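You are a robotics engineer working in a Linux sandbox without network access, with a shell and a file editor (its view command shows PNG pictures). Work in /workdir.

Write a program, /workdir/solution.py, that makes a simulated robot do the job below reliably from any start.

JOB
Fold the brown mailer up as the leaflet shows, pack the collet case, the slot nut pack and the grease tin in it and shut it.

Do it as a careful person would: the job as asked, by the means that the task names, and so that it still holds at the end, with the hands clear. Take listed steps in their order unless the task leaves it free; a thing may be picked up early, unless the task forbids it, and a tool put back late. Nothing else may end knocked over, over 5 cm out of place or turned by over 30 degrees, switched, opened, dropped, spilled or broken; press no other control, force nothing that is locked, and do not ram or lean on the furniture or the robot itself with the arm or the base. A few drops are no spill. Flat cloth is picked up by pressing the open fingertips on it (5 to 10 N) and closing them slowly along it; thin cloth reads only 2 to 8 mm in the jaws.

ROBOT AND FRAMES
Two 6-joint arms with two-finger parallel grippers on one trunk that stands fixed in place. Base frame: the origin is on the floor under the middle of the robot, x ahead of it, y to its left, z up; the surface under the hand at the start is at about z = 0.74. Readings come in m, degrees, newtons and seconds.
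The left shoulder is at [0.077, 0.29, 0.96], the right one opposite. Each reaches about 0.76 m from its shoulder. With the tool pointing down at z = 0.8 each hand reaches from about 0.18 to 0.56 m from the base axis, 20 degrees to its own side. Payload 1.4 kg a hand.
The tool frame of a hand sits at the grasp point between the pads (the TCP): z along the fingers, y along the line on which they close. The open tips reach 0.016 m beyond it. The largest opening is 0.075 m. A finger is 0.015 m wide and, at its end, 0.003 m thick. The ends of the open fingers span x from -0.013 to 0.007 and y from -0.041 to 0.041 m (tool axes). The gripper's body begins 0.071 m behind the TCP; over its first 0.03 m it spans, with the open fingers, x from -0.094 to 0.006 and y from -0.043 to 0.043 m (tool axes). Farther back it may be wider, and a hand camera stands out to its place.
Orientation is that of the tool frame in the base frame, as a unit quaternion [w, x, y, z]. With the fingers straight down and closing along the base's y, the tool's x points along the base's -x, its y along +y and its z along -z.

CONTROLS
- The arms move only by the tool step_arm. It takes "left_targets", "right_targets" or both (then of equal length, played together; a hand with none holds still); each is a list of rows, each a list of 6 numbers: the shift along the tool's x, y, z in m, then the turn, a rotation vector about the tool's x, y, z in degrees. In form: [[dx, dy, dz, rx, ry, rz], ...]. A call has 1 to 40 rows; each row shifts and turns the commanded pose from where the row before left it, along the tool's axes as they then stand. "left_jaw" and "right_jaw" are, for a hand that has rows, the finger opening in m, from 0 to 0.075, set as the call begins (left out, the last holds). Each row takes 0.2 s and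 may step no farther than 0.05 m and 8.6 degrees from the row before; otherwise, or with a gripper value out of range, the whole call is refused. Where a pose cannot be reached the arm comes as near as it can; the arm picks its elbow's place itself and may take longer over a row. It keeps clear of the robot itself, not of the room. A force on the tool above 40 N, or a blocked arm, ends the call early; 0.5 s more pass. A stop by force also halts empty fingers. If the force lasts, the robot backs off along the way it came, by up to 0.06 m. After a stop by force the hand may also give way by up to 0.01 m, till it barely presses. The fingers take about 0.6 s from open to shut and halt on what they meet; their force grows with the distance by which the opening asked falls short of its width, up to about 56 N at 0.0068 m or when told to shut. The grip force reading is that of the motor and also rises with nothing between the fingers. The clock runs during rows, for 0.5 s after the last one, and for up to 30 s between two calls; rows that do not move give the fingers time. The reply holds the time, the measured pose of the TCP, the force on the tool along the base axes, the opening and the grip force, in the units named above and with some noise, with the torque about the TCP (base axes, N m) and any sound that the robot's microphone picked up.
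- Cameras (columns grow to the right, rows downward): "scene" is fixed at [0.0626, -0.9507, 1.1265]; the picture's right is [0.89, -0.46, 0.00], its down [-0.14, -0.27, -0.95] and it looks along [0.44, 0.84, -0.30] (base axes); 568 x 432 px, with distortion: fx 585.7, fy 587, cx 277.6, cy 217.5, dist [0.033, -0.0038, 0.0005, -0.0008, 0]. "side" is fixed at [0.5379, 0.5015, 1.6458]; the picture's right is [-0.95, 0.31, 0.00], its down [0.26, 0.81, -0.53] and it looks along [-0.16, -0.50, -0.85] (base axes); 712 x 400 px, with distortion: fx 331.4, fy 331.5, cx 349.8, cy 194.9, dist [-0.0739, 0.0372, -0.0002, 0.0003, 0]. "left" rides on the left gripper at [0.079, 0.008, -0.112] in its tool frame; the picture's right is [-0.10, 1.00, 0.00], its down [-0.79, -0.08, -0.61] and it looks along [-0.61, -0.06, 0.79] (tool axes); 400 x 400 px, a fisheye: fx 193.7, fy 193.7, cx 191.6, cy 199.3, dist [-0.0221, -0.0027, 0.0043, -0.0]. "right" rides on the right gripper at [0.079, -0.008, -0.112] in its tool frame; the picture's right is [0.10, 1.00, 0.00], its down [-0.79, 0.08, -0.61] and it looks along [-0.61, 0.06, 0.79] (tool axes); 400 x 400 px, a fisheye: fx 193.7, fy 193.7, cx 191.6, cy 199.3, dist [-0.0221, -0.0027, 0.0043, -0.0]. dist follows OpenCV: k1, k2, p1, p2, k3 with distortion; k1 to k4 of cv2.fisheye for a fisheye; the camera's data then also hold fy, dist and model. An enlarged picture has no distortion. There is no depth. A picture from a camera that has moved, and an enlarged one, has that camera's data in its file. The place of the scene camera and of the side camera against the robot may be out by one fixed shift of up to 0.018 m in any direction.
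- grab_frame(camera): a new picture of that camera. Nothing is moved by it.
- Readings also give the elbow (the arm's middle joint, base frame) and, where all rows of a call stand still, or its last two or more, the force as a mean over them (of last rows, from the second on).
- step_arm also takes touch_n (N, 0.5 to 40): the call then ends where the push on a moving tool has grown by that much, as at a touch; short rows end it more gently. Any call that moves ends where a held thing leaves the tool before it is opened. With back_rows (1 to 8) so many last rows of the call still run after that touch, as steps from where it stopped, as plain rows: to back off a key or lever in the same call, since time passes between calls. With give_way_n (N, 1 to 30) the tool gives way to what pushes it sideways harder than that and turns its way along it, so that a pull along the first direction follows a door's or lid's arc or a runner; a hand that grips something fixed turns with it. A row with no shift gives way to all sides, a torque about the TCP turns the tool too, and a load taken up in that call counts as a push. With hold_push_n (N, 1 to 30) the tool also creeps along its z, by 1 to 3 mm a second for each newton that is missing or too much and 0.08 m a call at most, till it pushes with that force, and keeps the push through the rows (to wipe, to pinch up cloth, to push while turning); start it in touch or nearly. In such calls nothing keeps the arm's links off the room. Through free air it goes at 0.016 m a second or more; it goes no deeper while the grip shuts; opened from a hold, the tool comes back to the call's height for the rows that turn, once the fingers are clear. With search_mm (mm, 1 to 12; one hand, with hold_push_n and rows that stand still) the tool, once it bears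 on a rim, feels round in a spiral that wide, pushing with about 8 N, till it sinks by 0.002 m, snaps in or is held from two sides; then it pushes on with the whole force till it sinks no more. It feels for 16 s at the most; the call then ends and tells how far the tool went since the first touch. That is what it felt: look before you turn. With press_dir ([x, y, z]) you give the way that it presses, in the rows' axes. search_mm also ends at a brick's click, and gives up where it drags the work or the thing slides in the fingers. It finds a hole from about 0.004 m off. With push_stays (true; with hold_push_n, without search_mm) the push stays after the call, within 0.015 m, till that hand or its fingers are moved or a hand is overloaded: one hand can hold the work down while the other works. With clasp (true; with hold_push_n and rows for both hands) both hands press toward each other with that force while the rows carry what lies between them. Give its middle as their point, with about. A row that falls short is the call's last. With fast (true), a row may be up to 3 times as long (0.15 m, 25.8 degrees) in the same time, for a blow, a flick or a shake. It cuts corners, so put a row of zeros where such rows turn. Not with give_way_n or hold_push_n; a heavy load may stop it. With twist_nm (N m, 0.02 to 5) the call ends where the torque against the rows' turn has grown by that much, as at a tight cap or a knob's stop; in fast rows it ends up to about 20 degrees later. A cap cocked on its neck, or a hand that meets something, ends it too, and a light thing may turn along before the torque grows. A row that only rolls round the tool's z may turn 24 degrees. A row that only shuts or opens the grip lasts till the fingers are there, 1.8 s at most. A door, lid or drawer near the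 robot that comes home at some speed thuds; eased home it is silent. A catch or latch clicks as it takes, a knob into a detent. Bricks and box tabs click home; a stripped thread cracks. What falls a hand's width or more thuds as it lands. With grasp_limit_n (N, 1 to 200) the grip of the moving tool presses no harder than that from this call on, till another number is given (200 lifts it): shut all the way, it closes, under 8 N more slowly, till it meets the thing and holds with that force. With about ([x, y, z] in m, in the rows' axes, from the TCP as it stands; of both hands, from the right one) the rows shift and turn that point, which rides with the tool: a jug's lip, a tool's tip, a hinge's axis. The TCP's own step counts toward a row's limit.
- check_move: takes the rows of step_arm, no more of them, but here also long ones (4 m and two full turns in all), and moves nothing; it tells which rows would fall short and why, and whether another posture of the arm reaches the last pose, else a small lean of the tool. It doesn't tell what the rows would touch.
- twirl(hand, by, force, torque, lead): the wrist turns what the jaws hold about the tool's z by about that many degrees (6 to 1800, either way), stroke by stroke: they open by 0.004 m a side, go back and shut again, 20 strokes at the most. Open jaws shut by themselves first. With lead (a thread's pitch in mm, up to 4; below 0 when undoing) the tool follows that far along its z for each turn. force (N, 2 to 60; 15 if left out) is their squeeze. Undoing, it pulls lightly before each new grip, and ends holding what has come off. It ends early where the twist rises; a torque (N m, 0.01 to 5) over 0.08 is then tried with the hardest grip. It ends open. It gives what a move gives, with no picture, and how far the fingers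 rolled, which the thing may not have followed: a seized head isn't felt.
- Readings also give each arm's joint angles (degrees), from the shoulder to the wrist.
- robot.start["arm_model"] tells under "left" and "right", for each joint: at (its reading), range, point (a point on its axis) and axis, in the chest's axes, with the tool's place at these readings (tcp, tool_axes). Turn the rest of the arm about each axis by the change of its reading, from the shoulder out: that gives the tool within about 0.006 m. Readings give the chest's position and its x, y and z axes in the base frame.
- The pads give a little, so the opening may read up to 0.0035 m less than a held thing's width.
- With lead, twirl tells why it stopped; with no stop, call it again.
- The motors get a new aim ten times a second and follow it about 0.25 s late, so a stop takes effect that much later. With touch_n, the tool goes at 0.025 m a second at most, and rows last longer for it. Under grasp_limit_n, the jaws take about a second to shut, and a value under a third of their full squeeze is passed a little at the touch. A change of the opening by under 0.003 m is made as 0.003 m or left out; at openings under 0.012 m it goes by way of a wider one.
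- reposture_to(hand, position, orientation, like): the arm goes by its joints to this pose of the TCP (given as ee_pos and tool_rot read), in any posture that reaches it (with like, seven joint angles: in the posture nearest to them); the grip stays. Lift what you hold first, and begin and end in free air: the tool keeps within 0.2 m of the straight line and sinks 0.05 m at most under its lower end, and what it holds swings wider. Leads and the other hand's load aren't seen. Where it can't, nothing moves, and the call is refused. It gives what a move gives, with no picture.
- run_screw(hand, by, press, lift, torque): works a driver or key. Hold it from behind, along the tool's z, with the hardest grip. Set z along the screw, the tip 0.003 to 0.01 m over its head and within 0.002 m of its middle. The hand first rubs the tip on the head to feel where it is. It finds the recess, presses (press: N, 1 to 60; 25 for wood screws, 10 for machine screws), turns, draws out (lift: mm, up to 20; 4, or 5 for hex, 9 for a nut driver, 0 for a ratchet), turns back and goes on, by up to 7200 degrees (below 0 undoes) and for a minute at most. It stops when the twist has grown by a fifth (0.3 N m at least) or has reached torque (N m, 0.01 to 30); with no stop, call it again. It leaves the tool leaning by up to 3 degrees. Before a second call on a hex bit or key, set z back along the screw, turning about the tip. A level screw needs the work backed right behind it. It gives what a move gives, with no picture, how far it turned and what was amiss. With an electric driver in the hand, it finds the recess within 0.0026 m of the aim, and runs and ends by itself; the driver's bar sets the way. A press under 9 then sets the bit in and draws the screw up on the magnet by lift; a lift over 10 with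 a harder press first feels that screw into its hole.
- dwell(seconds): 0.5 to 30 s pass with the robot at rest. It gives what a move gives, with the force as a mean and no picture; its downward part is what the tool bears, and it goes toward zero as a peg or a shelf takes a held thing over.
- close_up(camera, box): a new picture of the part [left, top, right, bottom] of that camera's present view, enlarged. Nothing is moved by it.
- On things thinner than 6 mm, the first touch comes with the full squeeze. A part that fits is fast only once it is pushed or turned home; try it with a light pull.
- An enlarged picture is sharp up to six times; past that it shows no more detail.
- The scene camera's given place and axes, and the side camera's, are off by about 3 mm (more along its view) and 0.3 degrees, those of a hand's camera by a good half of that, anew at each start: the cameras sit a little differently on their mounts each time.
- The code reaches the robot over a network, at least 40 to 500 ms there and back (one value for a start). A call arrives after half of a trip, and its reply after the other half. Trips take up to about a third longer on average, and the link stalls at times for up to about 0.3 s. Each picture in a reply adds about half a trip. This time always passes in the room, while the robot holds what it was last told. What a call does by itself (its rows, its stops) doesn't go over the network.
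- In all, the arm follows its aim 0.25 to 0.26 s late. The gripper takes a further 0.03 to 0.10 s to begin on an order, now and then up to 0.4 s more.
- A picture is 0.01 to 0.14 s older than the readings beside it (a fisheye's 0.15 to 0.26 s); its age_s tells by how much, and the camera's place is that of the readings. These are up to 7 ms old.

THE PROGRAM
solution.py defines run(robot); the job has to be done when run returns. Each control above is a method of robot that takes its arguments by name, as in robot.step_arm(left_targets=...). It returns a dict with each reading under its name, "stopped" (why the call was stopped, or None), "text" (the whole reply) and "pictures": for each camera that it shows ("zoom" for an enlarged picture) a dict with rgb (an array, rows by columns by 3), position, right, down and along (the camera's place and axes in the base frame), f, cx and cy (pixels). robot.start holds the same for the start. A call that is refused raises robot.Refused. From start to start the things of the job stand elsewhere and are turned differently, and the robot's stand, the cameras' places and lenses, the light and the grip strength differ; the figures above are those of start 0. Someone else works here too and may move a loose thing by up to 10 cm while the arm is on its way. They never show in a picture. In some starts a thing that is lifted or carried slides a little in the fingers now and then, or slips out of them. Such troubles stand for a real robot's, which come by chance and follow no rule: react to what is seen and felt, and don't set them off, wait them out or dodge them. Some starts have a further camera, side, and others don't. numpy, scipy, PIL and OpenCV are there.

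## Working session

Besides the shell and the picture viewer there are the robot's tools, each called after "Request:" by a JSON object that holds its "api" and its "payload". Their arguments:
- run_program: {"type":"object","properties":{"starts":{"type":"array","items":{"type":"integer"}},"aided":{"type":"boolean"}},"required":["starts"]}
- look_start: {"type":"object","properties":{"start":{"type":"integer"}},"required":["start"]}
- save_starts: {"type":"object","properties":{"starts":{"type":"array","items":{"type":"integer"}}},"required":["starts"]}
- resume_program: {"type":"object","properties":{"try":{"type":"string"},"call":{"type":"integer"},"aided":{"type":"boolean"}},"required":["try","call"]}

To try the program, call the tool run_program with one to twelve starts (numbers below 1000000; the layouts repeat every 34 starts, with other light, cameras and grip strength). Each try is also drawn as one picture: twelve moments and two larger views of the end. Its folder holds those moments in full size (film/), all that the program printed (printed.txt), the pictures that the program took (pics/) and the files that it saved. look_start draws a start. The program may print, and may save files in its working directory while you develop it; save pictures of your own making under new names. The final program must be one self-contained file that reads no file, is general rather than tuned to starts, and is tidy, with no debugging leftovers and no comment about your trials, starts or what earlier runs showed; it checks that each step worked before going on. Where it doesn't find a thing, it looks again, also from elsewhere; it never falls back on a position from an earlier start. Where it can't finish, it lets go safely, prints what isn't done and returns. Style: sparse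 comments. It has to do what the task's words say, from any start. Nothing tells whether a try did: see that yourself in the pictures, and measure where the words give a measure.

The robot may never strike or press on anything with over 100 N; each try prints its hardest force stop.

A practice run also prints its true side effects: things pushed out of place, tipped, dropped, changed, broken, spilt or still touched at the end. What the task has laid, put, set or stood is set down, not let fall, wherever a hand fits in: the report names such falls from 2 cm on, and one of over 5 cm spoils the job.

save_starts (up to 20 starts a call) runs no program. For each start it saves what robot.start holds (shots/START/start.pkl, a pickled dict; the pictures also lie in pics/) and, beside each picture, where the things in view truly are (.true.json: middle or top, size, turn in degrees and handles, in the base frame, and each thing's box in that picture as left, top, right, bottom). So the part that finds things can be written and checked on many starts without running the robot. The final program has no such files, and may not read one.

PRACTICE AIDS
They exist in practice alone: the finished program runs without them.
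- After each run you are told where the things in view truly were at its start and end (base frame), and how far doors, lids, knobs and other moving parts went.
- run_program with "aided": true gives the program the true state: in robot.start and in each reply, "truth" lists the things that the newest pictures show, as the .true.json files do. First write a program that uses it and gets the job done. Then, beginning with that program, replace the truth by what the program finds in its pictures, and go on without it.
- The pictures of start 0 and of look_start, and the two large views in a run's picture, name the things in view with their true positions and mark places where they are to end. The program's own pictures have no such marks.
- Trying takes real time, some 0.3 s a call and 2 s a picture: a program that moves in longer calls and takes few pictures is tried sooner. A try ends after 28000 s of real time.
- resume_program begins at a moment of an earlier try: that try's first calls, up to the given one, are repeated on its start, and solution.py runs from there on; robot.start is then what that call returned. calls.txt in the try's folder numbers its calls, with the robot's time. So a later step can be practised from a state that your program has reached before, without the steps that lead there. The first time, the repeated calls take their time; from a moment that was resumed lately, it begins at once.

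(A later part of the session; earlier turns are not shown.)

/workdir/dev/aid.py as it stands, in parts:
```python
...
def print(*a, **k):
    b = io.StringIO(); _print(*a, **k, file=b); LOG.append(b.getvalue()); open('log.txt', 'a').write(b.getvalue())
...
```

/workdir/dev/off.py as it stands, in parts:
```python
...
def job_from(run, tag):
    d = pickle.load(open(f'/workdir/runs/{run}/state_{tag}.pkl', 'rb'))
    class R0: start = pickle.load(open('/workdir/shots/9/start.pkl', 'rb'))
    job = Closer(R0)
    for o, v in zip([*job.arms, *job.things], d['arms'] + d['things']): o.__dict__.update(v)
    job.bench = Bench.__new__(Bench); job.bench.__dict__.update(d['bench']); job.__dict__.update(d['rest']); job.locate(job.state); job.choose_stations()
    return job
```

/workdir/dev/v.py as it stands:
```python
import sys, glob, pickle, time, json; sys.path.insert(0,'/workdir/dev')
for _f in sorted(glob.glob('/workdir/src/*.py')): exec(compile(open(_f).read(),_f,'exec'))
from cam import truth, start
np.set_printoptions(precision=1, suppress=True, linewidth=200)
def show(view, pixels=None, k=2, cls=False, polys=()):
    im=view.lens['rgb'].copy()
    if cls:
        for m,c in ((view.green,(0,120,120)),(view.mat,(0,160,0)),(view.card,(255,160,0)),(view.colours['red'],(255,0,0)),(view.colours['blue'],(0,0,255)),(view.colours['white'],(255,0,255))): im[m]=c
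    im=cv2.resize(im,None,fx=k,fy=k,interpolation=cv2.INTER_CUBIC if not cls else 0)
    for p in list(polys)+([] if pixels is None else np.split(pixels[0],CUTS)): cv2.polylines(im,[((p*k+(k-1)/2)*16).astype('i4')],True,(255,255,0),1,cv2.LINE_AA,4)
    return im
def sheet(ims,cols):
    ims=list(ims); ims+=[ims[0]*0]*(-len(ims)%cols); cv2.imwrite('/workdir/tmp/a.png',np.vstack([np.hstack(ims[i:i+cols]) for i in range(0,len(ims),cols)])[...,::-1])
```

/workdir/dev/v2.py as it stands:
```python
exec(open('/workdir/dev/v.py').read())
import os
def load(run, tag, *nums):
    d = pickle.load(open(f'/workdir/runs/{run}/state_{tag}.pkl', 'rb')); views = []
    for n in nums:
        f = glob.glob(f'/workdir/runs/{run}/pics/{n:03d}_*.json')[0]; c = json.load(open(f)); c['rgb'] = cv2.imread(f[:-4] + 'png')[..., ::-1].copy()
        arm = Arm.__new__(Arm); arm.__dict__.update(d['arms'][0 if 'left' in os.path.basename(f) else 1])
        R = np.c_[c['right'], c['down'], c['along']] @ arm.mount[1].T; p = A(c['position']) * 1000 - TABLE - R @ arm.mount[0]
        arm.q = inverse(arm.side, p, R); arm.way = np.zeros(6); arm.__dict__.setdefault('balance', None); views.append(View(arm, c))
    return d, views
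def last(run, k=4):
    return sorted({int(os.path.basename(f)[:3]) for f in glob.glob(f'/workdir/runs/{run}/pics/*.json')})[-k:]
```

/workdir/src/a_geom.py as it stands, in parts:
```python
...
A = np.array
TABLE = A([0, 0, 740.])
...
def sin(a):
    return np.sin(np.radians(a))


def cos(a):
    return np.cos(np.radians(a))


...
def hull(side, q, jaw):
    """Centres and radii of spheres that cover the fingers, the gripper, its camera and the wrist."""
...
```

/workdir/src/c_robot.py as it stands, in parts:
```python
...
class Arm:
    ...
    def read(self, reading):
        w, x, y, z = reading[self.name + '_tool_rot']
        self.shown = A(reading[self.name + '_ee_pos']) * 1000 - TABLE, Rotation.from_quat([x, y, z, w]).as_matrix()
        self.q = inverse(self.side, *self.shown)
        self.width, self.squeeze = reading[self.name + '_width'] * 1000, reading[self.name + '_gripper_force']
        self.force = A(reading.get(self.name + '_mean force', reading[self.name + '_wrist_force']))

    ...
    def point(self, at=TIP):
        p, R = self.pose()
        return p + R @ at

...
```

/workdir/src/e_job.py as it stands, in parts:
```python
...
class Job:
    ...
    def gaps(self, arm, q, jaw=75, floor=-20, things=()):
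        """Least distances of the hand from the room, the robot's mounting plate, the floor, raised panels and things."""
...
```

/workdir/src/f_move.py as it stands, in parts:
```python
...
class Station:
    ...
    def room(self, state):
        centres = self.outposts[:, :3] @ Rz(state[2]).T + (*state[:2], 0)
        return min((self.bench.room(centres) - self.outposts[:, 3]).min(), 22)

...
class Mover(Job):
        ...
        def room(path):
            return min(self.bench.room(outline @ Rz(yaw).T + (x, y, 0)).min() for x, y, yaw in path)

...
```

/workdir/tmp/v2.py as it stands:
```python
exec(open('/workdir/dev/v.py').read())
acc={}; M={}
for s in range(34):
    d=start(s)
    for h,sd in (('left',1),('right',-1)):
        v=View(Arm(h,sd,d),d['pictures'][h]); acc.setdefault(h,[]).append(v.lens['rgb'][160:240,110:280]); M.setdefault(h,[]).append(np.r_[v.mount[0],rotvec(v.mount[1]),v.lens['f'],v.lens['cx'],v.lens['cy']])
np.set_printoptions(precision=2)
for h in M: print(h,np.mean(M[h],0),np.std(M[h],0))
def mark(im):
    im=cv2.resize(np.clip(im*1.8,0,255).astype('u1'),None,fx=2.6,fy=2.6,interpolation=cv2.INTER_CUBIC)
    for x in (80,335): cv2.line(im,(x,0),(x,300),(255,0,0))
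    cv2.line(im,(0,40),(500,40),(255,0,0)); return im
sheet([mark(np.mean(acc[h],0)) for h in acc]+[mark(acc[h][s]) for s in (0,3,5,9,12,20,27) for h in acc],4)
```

```bash
cd /workdir; ls runs/138_start178/film; cat dev/off.py; cat dev/mont.py; sed -n 70,400p runs/138_start178/log.txt | cut -c1-130 | grep -v "wring\|prised\|span\| (90" | head -90
```

```text
00_0s.png
01_56s.png
02_101s.png
03_166s.png
04_238s.png
05_373s.png
06_520s.png
07_765s.png
08_895s.png
09_1101s.png
10_1288s.png
11_1552s.png
exec(open('/workdir/dev/v2.py').read())
def tell(*a, **k): pass
class FakeRig(Rig):
    def __init__(s): pass
def job_from(run, tag):
    d = pickle.load(open(f'/workdir/runs/{run}/state_{tag}.pkl', 'rb'))
    class R0: start = pickle.load(open('/workdir/shots/9/start.pkl', 'rb'))
    job = Closer(R0)
    for o, v in zip([*job.arms, *job.things], d['arms'] + d['things']): o.__dict__.update(v)
    job.bench = Bench.__new__(Bench); job.bench.__dict__.update(d['bench']); job.__dict__.update(d['rest']); job.locate(job.state); job.choose_stations()
    return job
import sys,glob
from PIL import Image, ImageDraw
# mont.py cols width files...
cols=int(sys.argv[1]); w=int(sys.argv[2]); fs=sys.argv[3:]
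ims=[Image.open(f).convert('RGB') for f in fs]
ims=[i.resize((w,int(i.height*w/i.width)),Image.LANCZOS) for i in ims]
rows=[ims[i:i+cols] for i in range(0,len(ims),cols)]
W=Image.new('RGB',(cols*w,sum(max(i.height for i in r) for r in rows))); y=0; k=0
for r in rows:
    for j,i in enumerate(r):
        ImageDraw.Draw(i).text((3,3),fs[k].split('/')[-1][:-4],fill=(255,255,0)); k+=1; W.paste(i,(j*w,y))
    y+=max(i.height for i in r)
W.save('/workdir/tmp/a.png'); print(W.size)
[277] drag [[-204, 0], [204, 0]] (3, 3) [382.3  55.2 -84.4] -> [374.  124.5 -90. ] | 369,125 y-89.8 t0 
[280] seen [374.7 121.8 -89.8] err [ 5.7 -3.2  0.2] 
[284] hold -24 3 11 at [-28   2  -1] F [  1   0 -12] w0.0 | 369,125 y-89.6 t0 
[287] ear at [-63  24  17] F [ 1  2 -1] w0.0 | 369,125 y-89.8 t0 back=56 beL=119
[289] out | 369,125 y-89.8 t0 back=61 beL=70
[293] ear at [-64 -36  14] F [ 1 -1 -1] w0.0 | 369,125 y-89.8 t0 front=77 feL=151
[295] out | 370,125 y-89.6 t0 feL=90
[300] seen [375.3 121.6 -89.9] err [ 5.3 -3.4 -0.4] feL=90/80 beL=70/65
[302] erect | 371,125 y-86.8 t0 front=84 back=89 wingL=7
[303] erect | 371,126 y-86.7 t0 back=80 wingL=5
[307] seen [376.3 122.1 -86.7] err [ 5.3 -3.9 -0.2] feL=90/80 beL=70/65
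[313] drag [[-204, 0], [204, 0]] (3, 3) [376.3 122.1 -86.7] -> [374.  124.5 -90. ] | 369,124 y-88.3 t0 lid=1
[316] seen [374.  120.6 -88.6] err [ 5.  -3.4 -0.5] feL=90/80 beL=70/66
[320] hold -24 3 11 at [-26   0   1] F [  1   1 -14] w0.0 | 369,124 y-88.2 t0 back=78
[323] ear at [-67  31  21] F [1 1 0] w0.0 | 369,124 y-88.5 t0 back=75 beR=132
[325] out | 369,124 y-88.5 t0 beR=78
[328] ear at [-63 -32  17] F [ 1  1 -1] w0.0 | 369,124 y-88.4 t0 front=78 feR=141
[330] out | 369,124 y-88.5 t0 feR=84
[335] seen [374.3 121.  -88.5] err [ 5.3 -3.  -0.2] tuck=0/-3 feL=90/80 beL=70/65 beR=78/72
[337] erect | 369,124 y-85.0 t0 front=83 back=89 wingL=7
[338] erect | 369,124 y-84.9 t0 back=80 wingL=5
[341] seen [374.8 120.9 -84.9] err [ 5.8 -3.1 -0. ] beL=70/66 beR=78/73
[347] drag [[-204, 0], [204, 0]] (3, 3) [374.8 120.9 -84.9] -> [374.  124.5 -90. ] | 366,124 y-88.1 t0 back=78
[350] seen [371.3 121.  -88.1] err [ 5.3 -3.  -0.1] tuck=0/-3 feL=90/80 beL=70/66 beR=78/73
[354] hold -24 3 11 at [-28   2  -1] F [  1   1 -14] w0.0 | 366,124 y-88.1 t0 
[357] ear at [-65  30  19] F [ 0  1 -1] w0.0 | 366,124 y-88.1 t0 back=75 beL=134
[359] out | 366,124 y-88.1 t0 front=81 beL=80
[364] seen [371.1 121.5 -88.2] err [ 5.1 -2.5 -0.1] tuck=0/-4 feL=90/79 beL=80/75 beR=78/73
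[368] hold -24 3 11 at [-25   1   1] F [  0   2 -14] w0.0 | 366,124 y-88.1 t0 
[371] ear at [-67  33  23] F [ 1  1 -1] w0.0 | 366,124 y-88.1 t0 back=74 beR=133
[373] out | 366,124 y-88.1 t0 beR=80
[378] seen [371.7 120.9 -88.2] err [ 5.7 -3.1 -0.1] tuck=0/-3 feL=90/79 beL=80/76 beR=80/75
[380] erect | 366,124 y-84.2 t0 front=84 back=89 wingL=7
[381] erect | 366,125 y-84.0 t0 back=80 wingL=5
[385] seen [371.8 121.1 -84.1] err [ 5.8 -3.9  0.1] tuck=0/-3 feL=90/79 beL=80/76 beR=79/75
== saved e at call 385 t=962
[391] drag [[-204, 0], [204, 0]] (3, 3) [371.8 121.1 -84.1] -> [374.  124.5 -90. ] | 365,125 y-87.9 t0 back=78
[394] seen [370.8 122.1 -88.1] err [ 5.8 -2.9 -0. ] feL=90/79 beL=80/76 beR=79/75
[398] straddle at [-98   2   5] F [  0   3 -15] w43.8 | 365,125 y-88.1 t0 front=83
[405] let go | 365,125 y-87.9 t0 topR=19 innerR=1
[412] under at [-191   -1    4] F [ 0  0 -2] w32.0 | 366,125 y-87.9 t0 
[413] scooped | 366,125 y-87.8 t0 outerR=16
  [443] text: heard: click, click
[451] out | 367,123 y-88.1 t0 front=88 back=88 topR=72 innerR=106
[458] seen [372.7 121.2 -88.3] err [ 5.7 -1.8 -0.2] beL=80/76 topR=72/81 innerR=106/99
[464] wall held at [-91   4  13] F [ 2  0 -9] w8.4 | 367,123 y-88.2 t0 
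[470] let go | 367,122 y-88.2 t0 topL=14 innerL=7
[475] under at [-187   -5    4] F [2 0 0] w32.0 | 367,122 y-88.4 t0 
[476] scooped | 368,122 y-88.3 t0 outerL=15
  [492] text: left hand short: row 5 (row 5: the arm would meet the robot's body; short by 0.003 m and 1.0 degrees)
  [493] text: left hand short: row 18 (row 18: the arm would meet the robot's body; short by 0.004 m and 1.0 degrees)
  [501] text: heard: click, click
[509] out | 367,123 y-88.2 t0 feL=90 beL=90 topL=83 innerL=96
[518] seen [373.  121.7 -88.7] err [ 6.  -1.3 -0.6] innerL=96/99 topR=72/81 innerR=107/99
[535] seen [392.5  36.6 -90. ] err [ 5.5 -2.4 -0.3] lid=0/4 innerL=96/99 topR=72/81
== saved w at call 535 t=1284
[535] collet case shown 75 | 387,39 y-89.7 t0 
[538] collet [ 258. -349.] err [ 3. -1.] -1
[550] down at [-51  -4   4] F [ 1  2 -4] w41.6 | 387,39 y-90.0 t0 front=89 back=89
[556] seen [392.5  36.6 -89.8] err [ 5.5 -2.4 -0.2] lid=0/4 topL=84/81 innerL=96/99 topR=72/81 innerR=107/99
[556] collet case shown 377 | 387,39 y-89.7 t0 
[556] {'coll': ([50, -3, 13], 0), 'slot': ([297, -29, 11], 0), 'grea': ([-431, 27, 9], 0)} | 387,39 y-89.7 t0 
[556] slot nut pack shown 1215 | 387,39 y-89.7 t0 
[559] slot n [ 364.  -261.5] err [ 4.  -3.5] -1
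[573] down at [47 -7  3] F [ 1  1 -6] w37.6 | 387,39 y-89.5 t0 
[579] seen [392.4  36.9 -90.1] err [ 5.4 -2.1 -0.4] lid=0/4 topL=84/80 innerL=96/99 topR=72/80 innerR=107/99
[579] slot nut pack shown 581 | 387,39 y-89.7 t0 
[579] {'coll': ([50, -3, 13], 0), 'slot': ([-46, -8, 14], 0), 'grea': ([-431, 27, 9], 0)} | 387,39 y-89.7 t0 
[579] grease tin shown 85 | 387,39 y-89.7 t0 
[582] grease [420.  468.5] err [ 8.  -1.5] 0
[595] down at [ -2 -14   0] F [-1  0 -4] w42.8 | 387,39 y-89.7 t0 
[601] seen [392.2  37.  -90. ] err [ 5.2 -2.  -0.3] lid=0/4 topL=84/79 innerL=96/100 topR=72/79 innerR=107/100
[601] grease tin shown 585 | 387,39 y-89.7 t0 
[601] {'coll': ([53, -2, 13], 0), 'slot': ([-56, -6, 14], 0), 'grea': ([-2, -10, 12], 0)} | 387,39 y-89.7 t0 
== saved p at call 601 t=1426
[607] pinched at [-108   52  125] F [0 1 0] w2.0 | 389,39 y-89.7 t0 wingL=7 wingR=3
[607] pinched at [-106   55  130] F [0 0 0] w2.0 | 389,39 y-89.7 t0 
[608] over at [-83  25 124] F [2 2 0] w2.0 | 390,39 y-88.5 t0 lid=2 wingL=90 wingR=91
[609] tipped at [-82 -10  94] F [-1 -3 -2] w2.0 | 392,40 y-87.5 t0 back=92 lid=36 wingL=88 wingR=93
[618] off at [-35 -33 161] F [ 0 -3 -1] w0.0 | 391,41 y-87.5 t1 tuck=6 wingL=85 wingR=86
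[623] shim at [-84 -35  60] F [ 0  0 -6] w0.0 | 391,42 y-87.5 t1 lid=38
[630] unshim at [-36 -50  98] F [-1  1 -4] w0.0 | 391,42 y-87.5 t0 lid=51 tuck=82 wingL=88 wingR=88
[633] 52 86 at [-36 -51  93] F [ 0  4 -3] w0.0 | 391,42 y-86.9 t0 lid=53
[634] 53 102 at [-35 -43  87] F [ 0  5 -2] w0.0 | 391,42 y-86.9 t0 tuck=105
[635] 54 118 at [-34 -31  86] F [1 7 0] w0.0 | 391,42 y-86.9 t0 tuck=128
[636] 62 116 at [-35 -31  78] F [0 3 1] w0.0 | 391,42 y-86.9 t0 lid=58 tuck=132
[637] 68 110 at [-35 -33  72] F [-1  4  0] w0.0 | 391,42 y-86.9 t0 lid=62 tuck=128
[638] 72 105 at [-34 -35  66] F [-1  3 -1] w0.0 | 391,42 y-87.2 t0 lid=64 tuck=125
[639] off at [27  5 73] F [-2 -3 -5] w0.0 | 391,42 y-86.9 t0 lid=67 tuck=103
[640] (80, 8) at [26  3 58] F [-1 -2 -5] w0.0 | 391,42 y-86.9 t0 lid=84 tuck=95
```

```bash
cd /workdir; cat dev/v2.py | head -20; cat > tmp/l1.py <<'E'
exec(open('/workdir/dev/off.py').read())
job = job_from('138_start178','z')
print(job.bench.corner, np.degrees(np.arctan2(job.bench.axes[1,0],job.bench.axes[0,0])), job.bench.wall, job.bench.near)
R=job.right
print(R.point(), job.gaps(R,R.q), R.q)
c,r=hull(R.side,R.q,75); print(np.c_[c,r,job.bench.room(c)-r].round())
E
python3 tmp/l1.py; ls shots | head -100 | tr '\n' ' '; python3 - <<'E'
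import json,glob
for f in glob.glob('/workdir/shots/8/pics/*.true.json')[:1]+glob.glob('/workdir/shots/518/pics/*.true.json'):
    d=json.load(open(f)); 
    print(f,[ (t['name']) for t in (d if isinstance(d,list) else d.get('things',d))][:40])
E
python3 dev/mont.py 3 568 runs/138_start178/film/{00,07,08,09,10,11}_*.png
```

```text
exec(open('/workdir/dev/v.py').read())
import os
def load(run, tag, *nums):
    d = pickle.load(open(f'/workdir/runs/{run}/state_{tag}.pkl', 'rb')); views = []
    for n in nums:
        f = glob.glob(f'/workdir/runs/{run}/pics/{n:03d}_*.json')[0]; c = json.load(open(f)); c['rgb'] = cv2.imread(f[:-4] + 'png')[..., ::-1].copy()
        arm = Arm.__new__(Arm); arm.__dict__.update(d['arms'][0 if 'left' in os.path.basename(f) else 1])
        R = np.c_[c['right'], c['down'], c['along']] @ arm.mount[1].T; p = A(c['position']) * 1000 - TABLE - R @ arm.mount[0]
        arm.q = inverse(arm.side, p, R); arm.way = np.zeros(6); arm.__dict__.setdefault('balance', None); views.append(View(arm, c))
    return d, views
def last(run, k=4):
    return sorted({int(os.path.basename(f)[:3]) for f in glob.glob(f'/workdir/runs/{run}/pics/*.json')})[-k:]
[ 431. -189.    0.] -6.000000000000001 645.0 160.0
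[ 467.3 -159.2  190.5] [ 24.7 229.6 189.4 172.3] [ 6.1 34.  73.1 62.7 58.7  4.3]
[[ 459. -130.  217.    8.  118.]
 [ 475. -136.  236.   10.  113.]
 [ 500. -143.  256.   12.  101.]
 [ 534. -168.  287.   22.   73.]
 [ 462. -177.  282.   18.  126.]
 [ 467. -194.  177.    8.   67.]
 [ 484. -206.  193.   10.   60.]
 [ 509. -215.  211.   12.   48.]
 [ 541. -226.  251.   22.   35.]
 [ 469. -231.  249.   18.   95.]
 [ 371. -242.  293.   26.  192.]
 [ 494. -232.  317.   36.  105.]
 [ 490. -254.  352.   42.  113.]
 [ 568. -246.  366.   52.   25.]
 [ 477. -256.  424.   48.  120.]
 [ 394. -264.  429.   36.  215.]]
0 1 10 11 12 13 14 15 16 17 18 19 2 20 21 22 23 24 25 26 27 28 29 3 30 31 32 33 4 5 500 501 502 503 504 505 506 507 508 509 510 511 512 513 514 515 516 517 518 519 520 521 522 523 524 525 526 527 528 529 530 531 532 533 534 535 536 537 538 539 540 541 542 543 544 545 546 547 548 549 550 551 552 553 554 555 556 557 558 559 560 561 562 563 564 565 566 567 568 569 /workdir/shots/8/pics/000_side.true.json ['brown mailer', 'collet case', 'brown mailer inside', 'slot nut pack', 'grease tin', 'brown mailer front wall', 'brown mailer lid', 'brown mailer tuck flap', 'brown mailer right lid wing', 'brown mailer right front ear', 'brown mailer back wall', 'brown mailer left lid wing', 'brown mailer right outer wall', 'brown mailer left front ear', 'brown mailer right back ear', 'brown mailer right wall top']
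/workdir/shots/518/pics/000_side.true.json ['brown mailer', 'collet case', 'brown mailer inside', 'slot nut pack', 'grease tin', 'brown mailer front wall', 'brown mailer left front ear', 'brown mailer lid', 'brown mailer tuck flap', 'brown mailer left outer wall', 'brown mailer right front ear', 'brown mailer right lid wing', 'brown mailer left wall top', 'brown mailer back wall', 'brown mailer right outer wall', 'brown mailer left lid wing']
/workdir/shots/518/pics/000_scene.true.json ['brown mailer', 'collet case', 'brown mailer inside', 'slot nut pack', 'grease tin', 'brown mailer front wall', 'brown mailer left front ear', 'brown mailer lid', 'brown mailer tuck flap', 'brown mailer left outer wall', 'brown mailer right front ear', 'brown mailer right lid wing', 'brown mailer left wall top', 'brown mailer back wall', 'brown mailer right outer wall', 'brown mailer left lid wing']
/workdir/shots/518/pics/000_right.true.json ['brown mailer', 'collet case', 'brown mailer inside', 'slot nut pack', 'grease tin', 'brown mailer front wall', 'brown mailer left front ear', 'brown mailer lid', 'brown mailer tuck flap', 'brown mailer left outer wall', 'brown mailer right front ear', 'brown mailer right lid wing', 'brown mailer left wall top', 'brown mailer back wall', 'brown mailer right outer wall', 'brown mailer left lid wing']
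/workdir/shots/518/pics/000_left.true.json ['brown mailer', 'collet case', 'brown mailer inside', 'slot nut pack', 'grease tin', 'brown mailer front wall', 'brown mailer left front ear', 'brown mailer lid', 'brown mailer tuck flap', 'brown mailer left outer wall', 'brown mailer right front ear', 'brown mailer right lid wing', 'brown mailer left wall top', 'brown mailer back wall', 'brown mailer right outer wall', 'brown mailer left lid wing']
(1704, 710)
```

View /workdir/tmp/a.png

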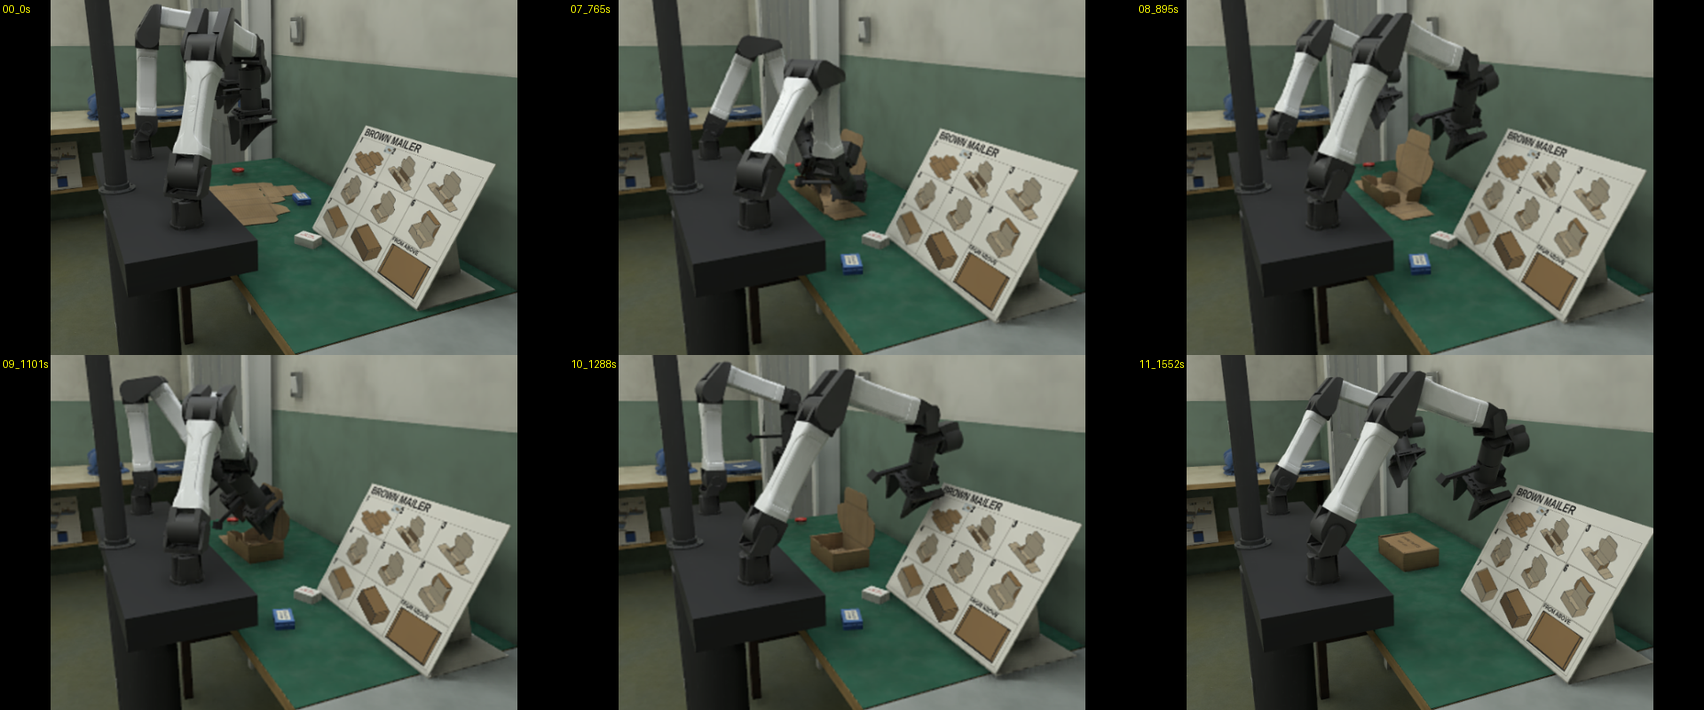

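```bash
cd /workdir; ls runs/138_start178/pics | head -8; cat > tmp/l2.py <<'E'
exec(open('/workdir/dev/off.py').read())
import sys
out=[]
for run in sys.argv[1:]:
    job = job_from(run,'s'); b=job.bench
    s=int(run.split('start')[1])
    f=glob.glob(f'/workdir/runs/{run}/pics/000_scene.json')
    c=json.load(open(f[0])); im=cv2.imread(f[0][:-4]+'png')
    P=A([(0,0,0),(193,0,265),(193,-420,265),(0,-420,0),(0,0,0)])@b.axes.T+b.corner
    d=(P+TABLE)/1000-c['position']; z=d@c['along']; x=d@c['right']/z*c['f']+c['cx']; y=d@c['down']/z*c['f']+c['cy']
    cv2.polylines(im,[np.c_[x,y].round().astype('i4')],0,(0,0,255),1); cv2.putText(im,run,(4,16),0,.5,(0,255,255)); out.append(cv2.resize(im,(568,432)))
    print(run,b.corner,np.degrees(np.arctan2(b.axes[1,0],b.axes[0,0])).round(),b.wall)
out+= [out[0]*0]*(-len(out)%3)
cv2.imwrite('/workdir/tmp/a.png',np.vstack([np.hstack(out[i:i+3]) for i in range(0,len(out),3)]))
E
python3 tmp/l2.py 138_start178 138_start174 136_start144 136_start140 136_start141 136_start142
```

```text
000_left.json
000_left.png
000_right.json
000_right.png
000_scene.json
000_scene.png
000_side.json
000_side.png
138_start178 [ 431. -189.    0.] -6.0 645.0
138_start174 [ 407. -273.    0.] 0.0 630.0
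136_start144 [ 422. -186.    0.] -4.0 645.0
136_start140 [ 407. -267.    0.] -2.0 630.0
136_start141 [ 468. -153.    0.] -2.0 685.0
136_start142 [ 435. -360.    0.] 0.0 640.0
```

View /workdir/tmp/a.png

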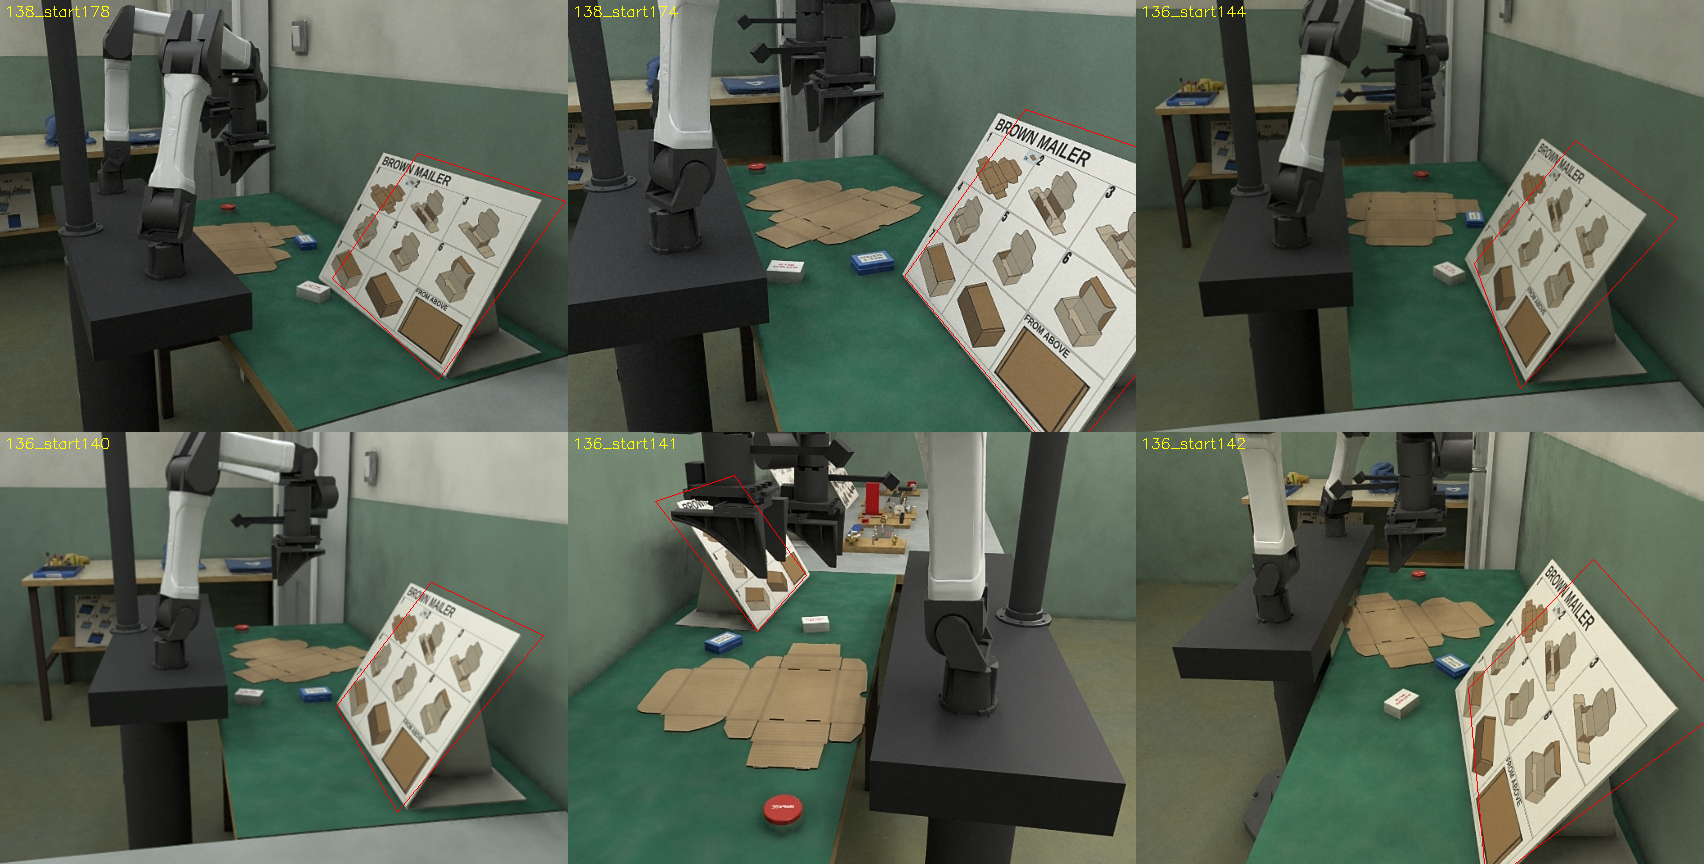

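```bash
cd /workdir; cat > tmp/l3.py <<'E'
import json,cv2,numpy as np
from scipy.optimize import least_squares
A=np.array
D={'138_start178':[(319,279),(383,152),(541,199),(446,376)],'136_start144':[(329,260),(405,138),(510,214),(390,381)],'136_start140':[(337,273),(409,151),(520,202),(406,375)]}
for run,px in D.items():
    f=f'/workdir/runs/{run}/pics/000_scene.json'; c=json.load(open(f)); im=cv2.imread(f[:-4]+'png'); H,W=im.shape[:2]
    px=A(px,float)*(W/568,H/432)
    K=A([[c['f'],0,c['cx']],[0,c.get('fy',c['f']),c['cy']],[0,0,1]]); n=cv2.undistortPoints(px[:,None],K,A(c['dist']))[:,0]
    def res(p):
        x,y,a,w,d,h=p; R=A([[np.cos(a),-np.sin(a),0],[np.sin(a),np.cos(a),0],[0,0,1]])
        P=A([(0,0,0),(d,0,h),(d,-w,h),(0,-w,0)])@R.T+(x,y,742)
        q=P/1000-c['position']; z=q@c['along']
        return (np.c_[q@c['right']/z,q@c['down']/z]-n).ravel()*c['f']
    r=least_squares(res,[420,-190,0,420,150,260]); p=r.x; print(run,(W,H),p.round(2),np.degrees(p[2]).round(1),np.hypot(p[4],p[5]).round(),np.degrees(np.arctan2(p[5],p[4])).round(1),r.fun.round(1))
E
python3 tmp/l3.py; sed -n '1,/^class Bench/p' src/d_vision.py
```

```text
138_start178 (568, 432) [ 401.32 -185.12    0.    420.7   148.83  264.91] 0.1 304.0 60.7 [-0.2 -0.3  0.2  0.5 -0.2 -0.3  0.2  0.3]
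136_start144 (568, 432) [ 405.25 -172.3     0.    418.7   149.5   260.9 ] 0.0 301.0 60.2 [-0.3 -0.4  0.3  0.6 -0.2 -0.4  0.2  0.3]
136_start140 (568, 432) [ 408.19 -264.72    0.    412.93  149.04  260.76] 0.1 300.0 60.2 [-0.7 -0.3  0.7  0.1 -0.5 -0.1  0.5  0.3]


# ---------------------------------------------------------------- seeing
def climb(score, x, steps, halvings=4):
    """Pattern search for the highest score."""
    x = A(x, float)
    best = score(x)
    for moves in np.diag(A(steps, float))[np.flatnonzero(steps)] * .5 ** np.arange(halvings)[:, None, None]:
        for _ in range(8):
            before = best
            for move in (*moves, *-moves):
                value = score(x + move)
                if value > best:
                    x, best = x + move, value
            if best == before:
                break
    return x, best


def trace(outline, spacing):
    """Points along a closed outline, each with its outward normal."""
    points = []
    for a, b in zip(A(outline, float), np.roll(outline, -1, 0)):
        n = 1 + int(np.linalg.norm(b - a) / spacing)
        points += [(*(a + (b - a) * k / n), *unit((b - a)[::-1] * (1, -1)), k > 0) for k in range(n)]
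    return A(points)


class View:
    """A hand camera's picture: its true pose, and its pixels sorted by colour."""

    def __init__(self, arm, picture):
        self.arm, self.q, self.way, self.lens = arm, arm.q, arm.way, picture
        self.eye, self.axes = self.pose(arm.fix)
        rgb = picture['rgb'].astype('f4')
        self.warmth = rgb[..., 0] - rgb[..., 1]
        r, g, b = np.log(cv2.GaussianBlur(rgb, (0, 0), .7) + 8).transpose(2, 0, 1)
        # The green mat sets the white balance. In a camera's first picture it is the greenest large area.
        shades, greenness = np.dstack([r - g + .52, b - g + .23, g]), 2 * g - r - b
        if arm.balance is None:
            arm.balance = np.median(shades[greenness > np.percentile(greenness, 96) - .12], 0)
        mat = (abs(shades - arm.balance) < (.16, .2, .9)).all(2)
        red, blue, light = (shades - (np.median(shades[mat], 0) if mat.sum() > 2000 else arm.balance) - (.52, .23, 0)).transpose(2, 0, 1)
        self.mat = (red < -.33) & (blue < -.05) & (light > -1.1)
        self.green = (red < -.13) & (blue < -.07) & (light > -1.1)
        glare = (rgb.max(2) > 245) & (rgb.min(2) > 180)
        self.card = (red > .05) & (red < .42) & (blue < -.13) & (light > -.9) & ~glare
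        self.colours = {'red': (red > .5) & (light > -1.3), 'blue': (blue > .13) & (red < -.1) & (light > -1.7) & ~glare,
                        'white': (abs(red) < .13) & (abs(blue + .03) < .12) & (light > .22) | glare}
        self.mailer = self.card.astype('f4') - self.green

    def pose(self, fix):
        p, R = true_pose(self.arm.side, self.q, self.way, fix)
        return p + R @ (self.arm.mount[0] + fix[12:15]), R @ rot(fix[15:]) @ self.arm.mount[1]

    def pixels(self, points, nudge=np.zeros(6)):
        """Columns and rows at which world points appear, with the camera shifted and turned by `nudge`."""
        p = (points - self.eye - nudge[:3]) @ (rot(nudge[3:]) @ self.axes)
        r = np.hypot(p[..., 0], p[..., 1]) + 1e-9
        t, k = np.minimum(np.arctan2(r, p[..., 2]), 1.3), self.lens['dist']
        scale = t * np.polyval([*k[::-1], 1], t * t) / r
        return p[..., :2] * scale[..., None] * (self.lens['f'], self.lens['fy']) + (self.lens['cx'], self.lens['cy'])

    def sample(self, image, pixels):
        return map_coordinates(image.astype('f4'), (pixels[..., 1], pixels[..., 0]), order=1)

    def stencil(self, polygons):
        mask = np.zeros(self.card.shape, 'u1')
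        for polygon in polygons:
            cv2.fillPoly(mask, [(polygon * 16).astype('i4')], 1, shift=4)
        return mask

    def overlap(self, image, polygons):
        return image[self.stencil(polygons) > 0].sum()


RIMS = [trace(PANELS[name][3], 7) for name in NAMES]
OWNER = np.repeat(np.arange(len(NAMES)), [len(rim) for rim in RIMS])
CUTS = np.cumsum([len(rim) for rim in RIMS])[:-1]
RIM = np.vstack(RIMS)
# Corners, the thumb notch and the tabs give no clean edge.
CLEAN = (RIM[:, 4] > 0) & ~((abs(RIM[:, 0]) < 14) & (RIM[:, 1] < -100)) & ~((abs(RIM[:, 0]) > 203) & (abs(abs(RIM[:, 1]) - 27.5) < 14))
FACES = A([np.c_[RIM[:, :2] - RIM[:, 2:4] * inset, np.full(len(RIM), z)] for inset, z in ((0, HALF), (0, -HALF), (3, 0))])


def rims(state):
    """Points round every panel (both faces, and a little inside) for x, y, yaw and the crease angles."""
    turns, shifts = map(A, zip(*panel_frames(dict(zip(CREASES, state[3:]))).values()))
    return (np.einsum('nij,knj->kni', turns[OWNER], FACES) + shifts[OWNER]) @ Rz(state[2]).T + (*state[:2], 0)


def panels(pixels):
    return np.split(pixels[0], CUTS) + np.split(pixels[1], CUTS)


def find_edges(view, pixels, reach):
    """Rim points on the silhouette, their normals, and how far out along these the card meets green."""
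    along = np.roll(pixels[0], -1, 0) - pixels[0]
    normal = along[:, ::-1] * (1, -1) / (np.linalg.norm(along, axis=1)[:, None] + 1e-9)
    depth = (pixels * normal).sum(2)
    normal *= np.where(depth[0] + depth[1] > 2 * depth[2], 1, -1)[:, None]
    face = (pixels[:2] * normal).sum(2).argmax(0)
    point = pixels[face, np.arange(len(face))]
    stencil = view.stencil(panels(pixels))
    index = np.flatnonzero(CLEAN & (view.sample(stencil, point + 2.5 * normal) + view.sample(stencil, point + 5 * normal) < .1))
    offsets = np.arange(-reach - 2.5, reach + 2.6, .5)
    line = point[index, None] + normal[index, None] * offsets[:, None]
    warmth, card, green = (view.sample(image, line) for image in (view.warmth, view.card, view.green))
    drop = (warmth[:, 3:-7] - warmth[:, 7:-3]) * (card[:, :-10] > .5) * (green[:, 10:] > .5)
    row, at = np.arange(len(index)), drop[:, 1:-1].argmax(1) + 1
    before, peak, after = (drop[row, at + k] for k in (-1, 0, 1))
    found = peak > 7
    offset = offsets[5 + at] + .25 * np.clip((before - after) / np.minimum(before - 2 * peak + after, -1e-6), -1, 1)
    return (face[index[found]], index[found]), normal[index[found]], offset[found]


def fit_edges(views, draw, x, prior, spread, reaches=(8, 5, 3, 2, 2)):
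    """Bend the parameters x, of which draw() gives the rim pixels in each view, to the edges seen."""
    x, free = A(x, float), np.flatnonzero(spread)
    stiff = 1 / A(spread, float)[free] ** 2
    for reach in reaches:
        pixels, moved = draw(x), [draw(x + step) for step in np.eye(len(x))[free] * .1]
        slopes, offsets = [], []
        for k, view in enumerate(views):
            pick, normal, offset = find_edges(view, pixels[k], reach)
            slopes.append(A([((m[k][pick] - pixels[k][pick]) * normal).sum(1) / .1 for m in moved]).T)
            offsets.append(offset)
        J, offset, step = np.vstack(slopes), np.concatenate(offsets), np.zeros(len(free))
        for _ in range(8):
            weight = (4 / reach) ** 2 / (1 + ((offset - J @ step) / (reach / 5)) ** 2)
            information = (J.T * weight) @ J + np.diag(stiff)
            step = np.linalg.solve(information, (J.T * weight) @ offset + stiff * (prior - x)[free])
        x[free] += step
    return x, information, int((abs(offset - J @ step) < .7).sum())


def misfit(views, pixels):
    """Share of the drawn mailer that shows green."""
    drawn = [cv2.erode(view.stencil(panels(p)), np.ones((4, 4))) > 0 for view, p in zip(views, pixels)]
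    green, card = (sum(image[mask].sum() for image, mask in zip(images, drawn))
                   for images in ([v.green for v in views], [v.card for v in views]))
    return green / (green + card + 1)


def fit_mailer(views, guess, spread, before):
    """The mailer's state that best explains the views, and the share of it that they contradict."""
    def draw(state):
        points = rims(state)
        return [view.pixels(points) for view in views]

    def score(state):
        fit = sum(view.overlap(view.mailer, panels(pixels)) for view, pixels in zip(views, draw(state)))
        return fit - 8 * (((state - guess) / np.maximum(spread, 1)) ** 2).sum()

    steps = np.where(spread >= 4, spread, 0)
    state = climb(score, guess, steps * (np.arange(len(guess)) < 3), 2)[0]
    # A crease that was worked may have stayed as it was, or lie anywhere short of its aim.
    guess = guess.copy()
    for k in 3 + np.flatnonzero((np.maximum(guess, before) > 25)[3:] & (steps >= 8)[3:]):
        angles, scores = (*np.linspace(guess[k], 0, 5), before[k]), []
        for angle in angles:
            guess[k] = state[k] = angle
            scores.append(score(state) - 100 * bool(scores))
        guess[k] = state[k] = angles[np.argmax(scores)]
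    state = fit_edges(views, draw, climb(score, state, steps, 3)[0], guess, spread)[0]
    return state, misfit(views, draw(state))


def fit_camera(view, points):
    """Shift and turn that bring a view into line with the flat mailer, and their information matrix."""
    def draw(nudge):
        return [view.pixels(points, nudge)]

    nudge = climb(lambda x: view.overlap(view.mailer, panels(draw(x)[0])), np.zeros(6), (0, 0, 12, 3, 3, 3), 3)[0]
    nudge, information, count = fit_edges([view], draw, nudge, np.zeros(6), (25, 25, 25, 6, 6, 6), (14, 10, 6, 4, 3, 2, 2))
    return nudge, information, count > 50 and misfit([view], draw(nudge)) < .04


def calibrate(views, state):
    """Find each arm's offsets, and the flat mailer's place, from views of it; returns the views that agree."""
    points, sights, arms = rims(state), [], list(dict.fromkeys(view.arm for view in views))
    for view in views:
        nudge, information, good = fit_camera(view, points)
        if good:
            scatter = np.linalg.inv(information) + np.diag([.5] * 3 + [.08] * 3) ** 2
            sights.append((view, view.eye + nudge[:3], rot(nudge[3:]) @ view.axes, np.linalg.inv(np.linalg.cholesky(scatter))))
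    spread = np.r_[[60, 60, 15], np.tile([1.5] * 5 + [3, 4, 4, 8] + [1] * 3 + [2] * 3 + [.25] * 3, len(arms))]
    middle = A([*state[:2], 0])

    def errors(x):
        fixes, turn, out = dict(zip(arms, x[3:].reshape(-1, 18))), Rz(x[2]), []
        for view, eye, axes, weight in sights:
            p, R = view.pose(fixes[view.arm])
            error = weight @ np.r_[turn.T @ (p - middle - (*x[:2], 0)) + middle - eye, rotvec(turn.T @ R @ axes.T)]
            out.append(error / (1 + error @ error / 30) ** .25)
        return np.concatenate([*out, x / spread])

    fit = least_squares(errors, np.r_[np.zeros(3), np.concatenate([arm.fix for arm in arms])], x_scale=spread, max_nfev=20)
    for arm, fix in zip(arms, fit.x[3:].reshape(-1, 18)):
        arm.fix = fix
    for view in views:
        view.eye, view.axes = view.pose(view.arm.fix)
    state[:3] += fit.x[:3]
    return [sight[0] for sight, error in zip(sights, fit.fun[:6 * len(sights)].reshape(-1, 6)) if error @ error < 40]


CELL = 5
GRID = np.stack(np.meshgrid(np.arange(0, 950., CELL), np.arange(-950, 750., CELL), [0.], indexing='ij'), -1)[:, :, 0]


def cells(points):
    return np.rint((points - GRID[0, 0])[..., :2] / CELL).astype('i4')


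def plan_view(views, images, height=0):
    """The sum of one image of each view, as seen from above at that height."""
    return sum(view.sample(image, view.pixels(GRID + UP * height)) for view, image in zip(views, images))


def find_flat_mailer(views):
    seen = np.pad(plan_view(views, [view.card * 1. - view.mat for view in views]), 55).astype('f4')
    best = -np.inf, None
    for yaw in range(0, 360, 6):
        state = np.r_[0, 0, yaw, np.zeros(len(CREASES))]
        shape = np.zeros((111, 111), 'f4')
        for outline in np.split(rims(state)[0], CUTS):
            cv2.fillPoly(shape, [(outline[:, 1::-1] / CELL + 55.5).astype('i4')], 1)
        shape -= .5 * (cv2.dilate(shape, np.ones((9, 9))) - shape)
        match = cv2.matchTemplate(seen, shape, cv2.TM_CCORR)
        if match.max() > best[0]:
            state[:2] = GRID.reshape(-1, 3)[match.argmax(), :2]
            best = match.max(), state
    return best[1]


class Bench:
```

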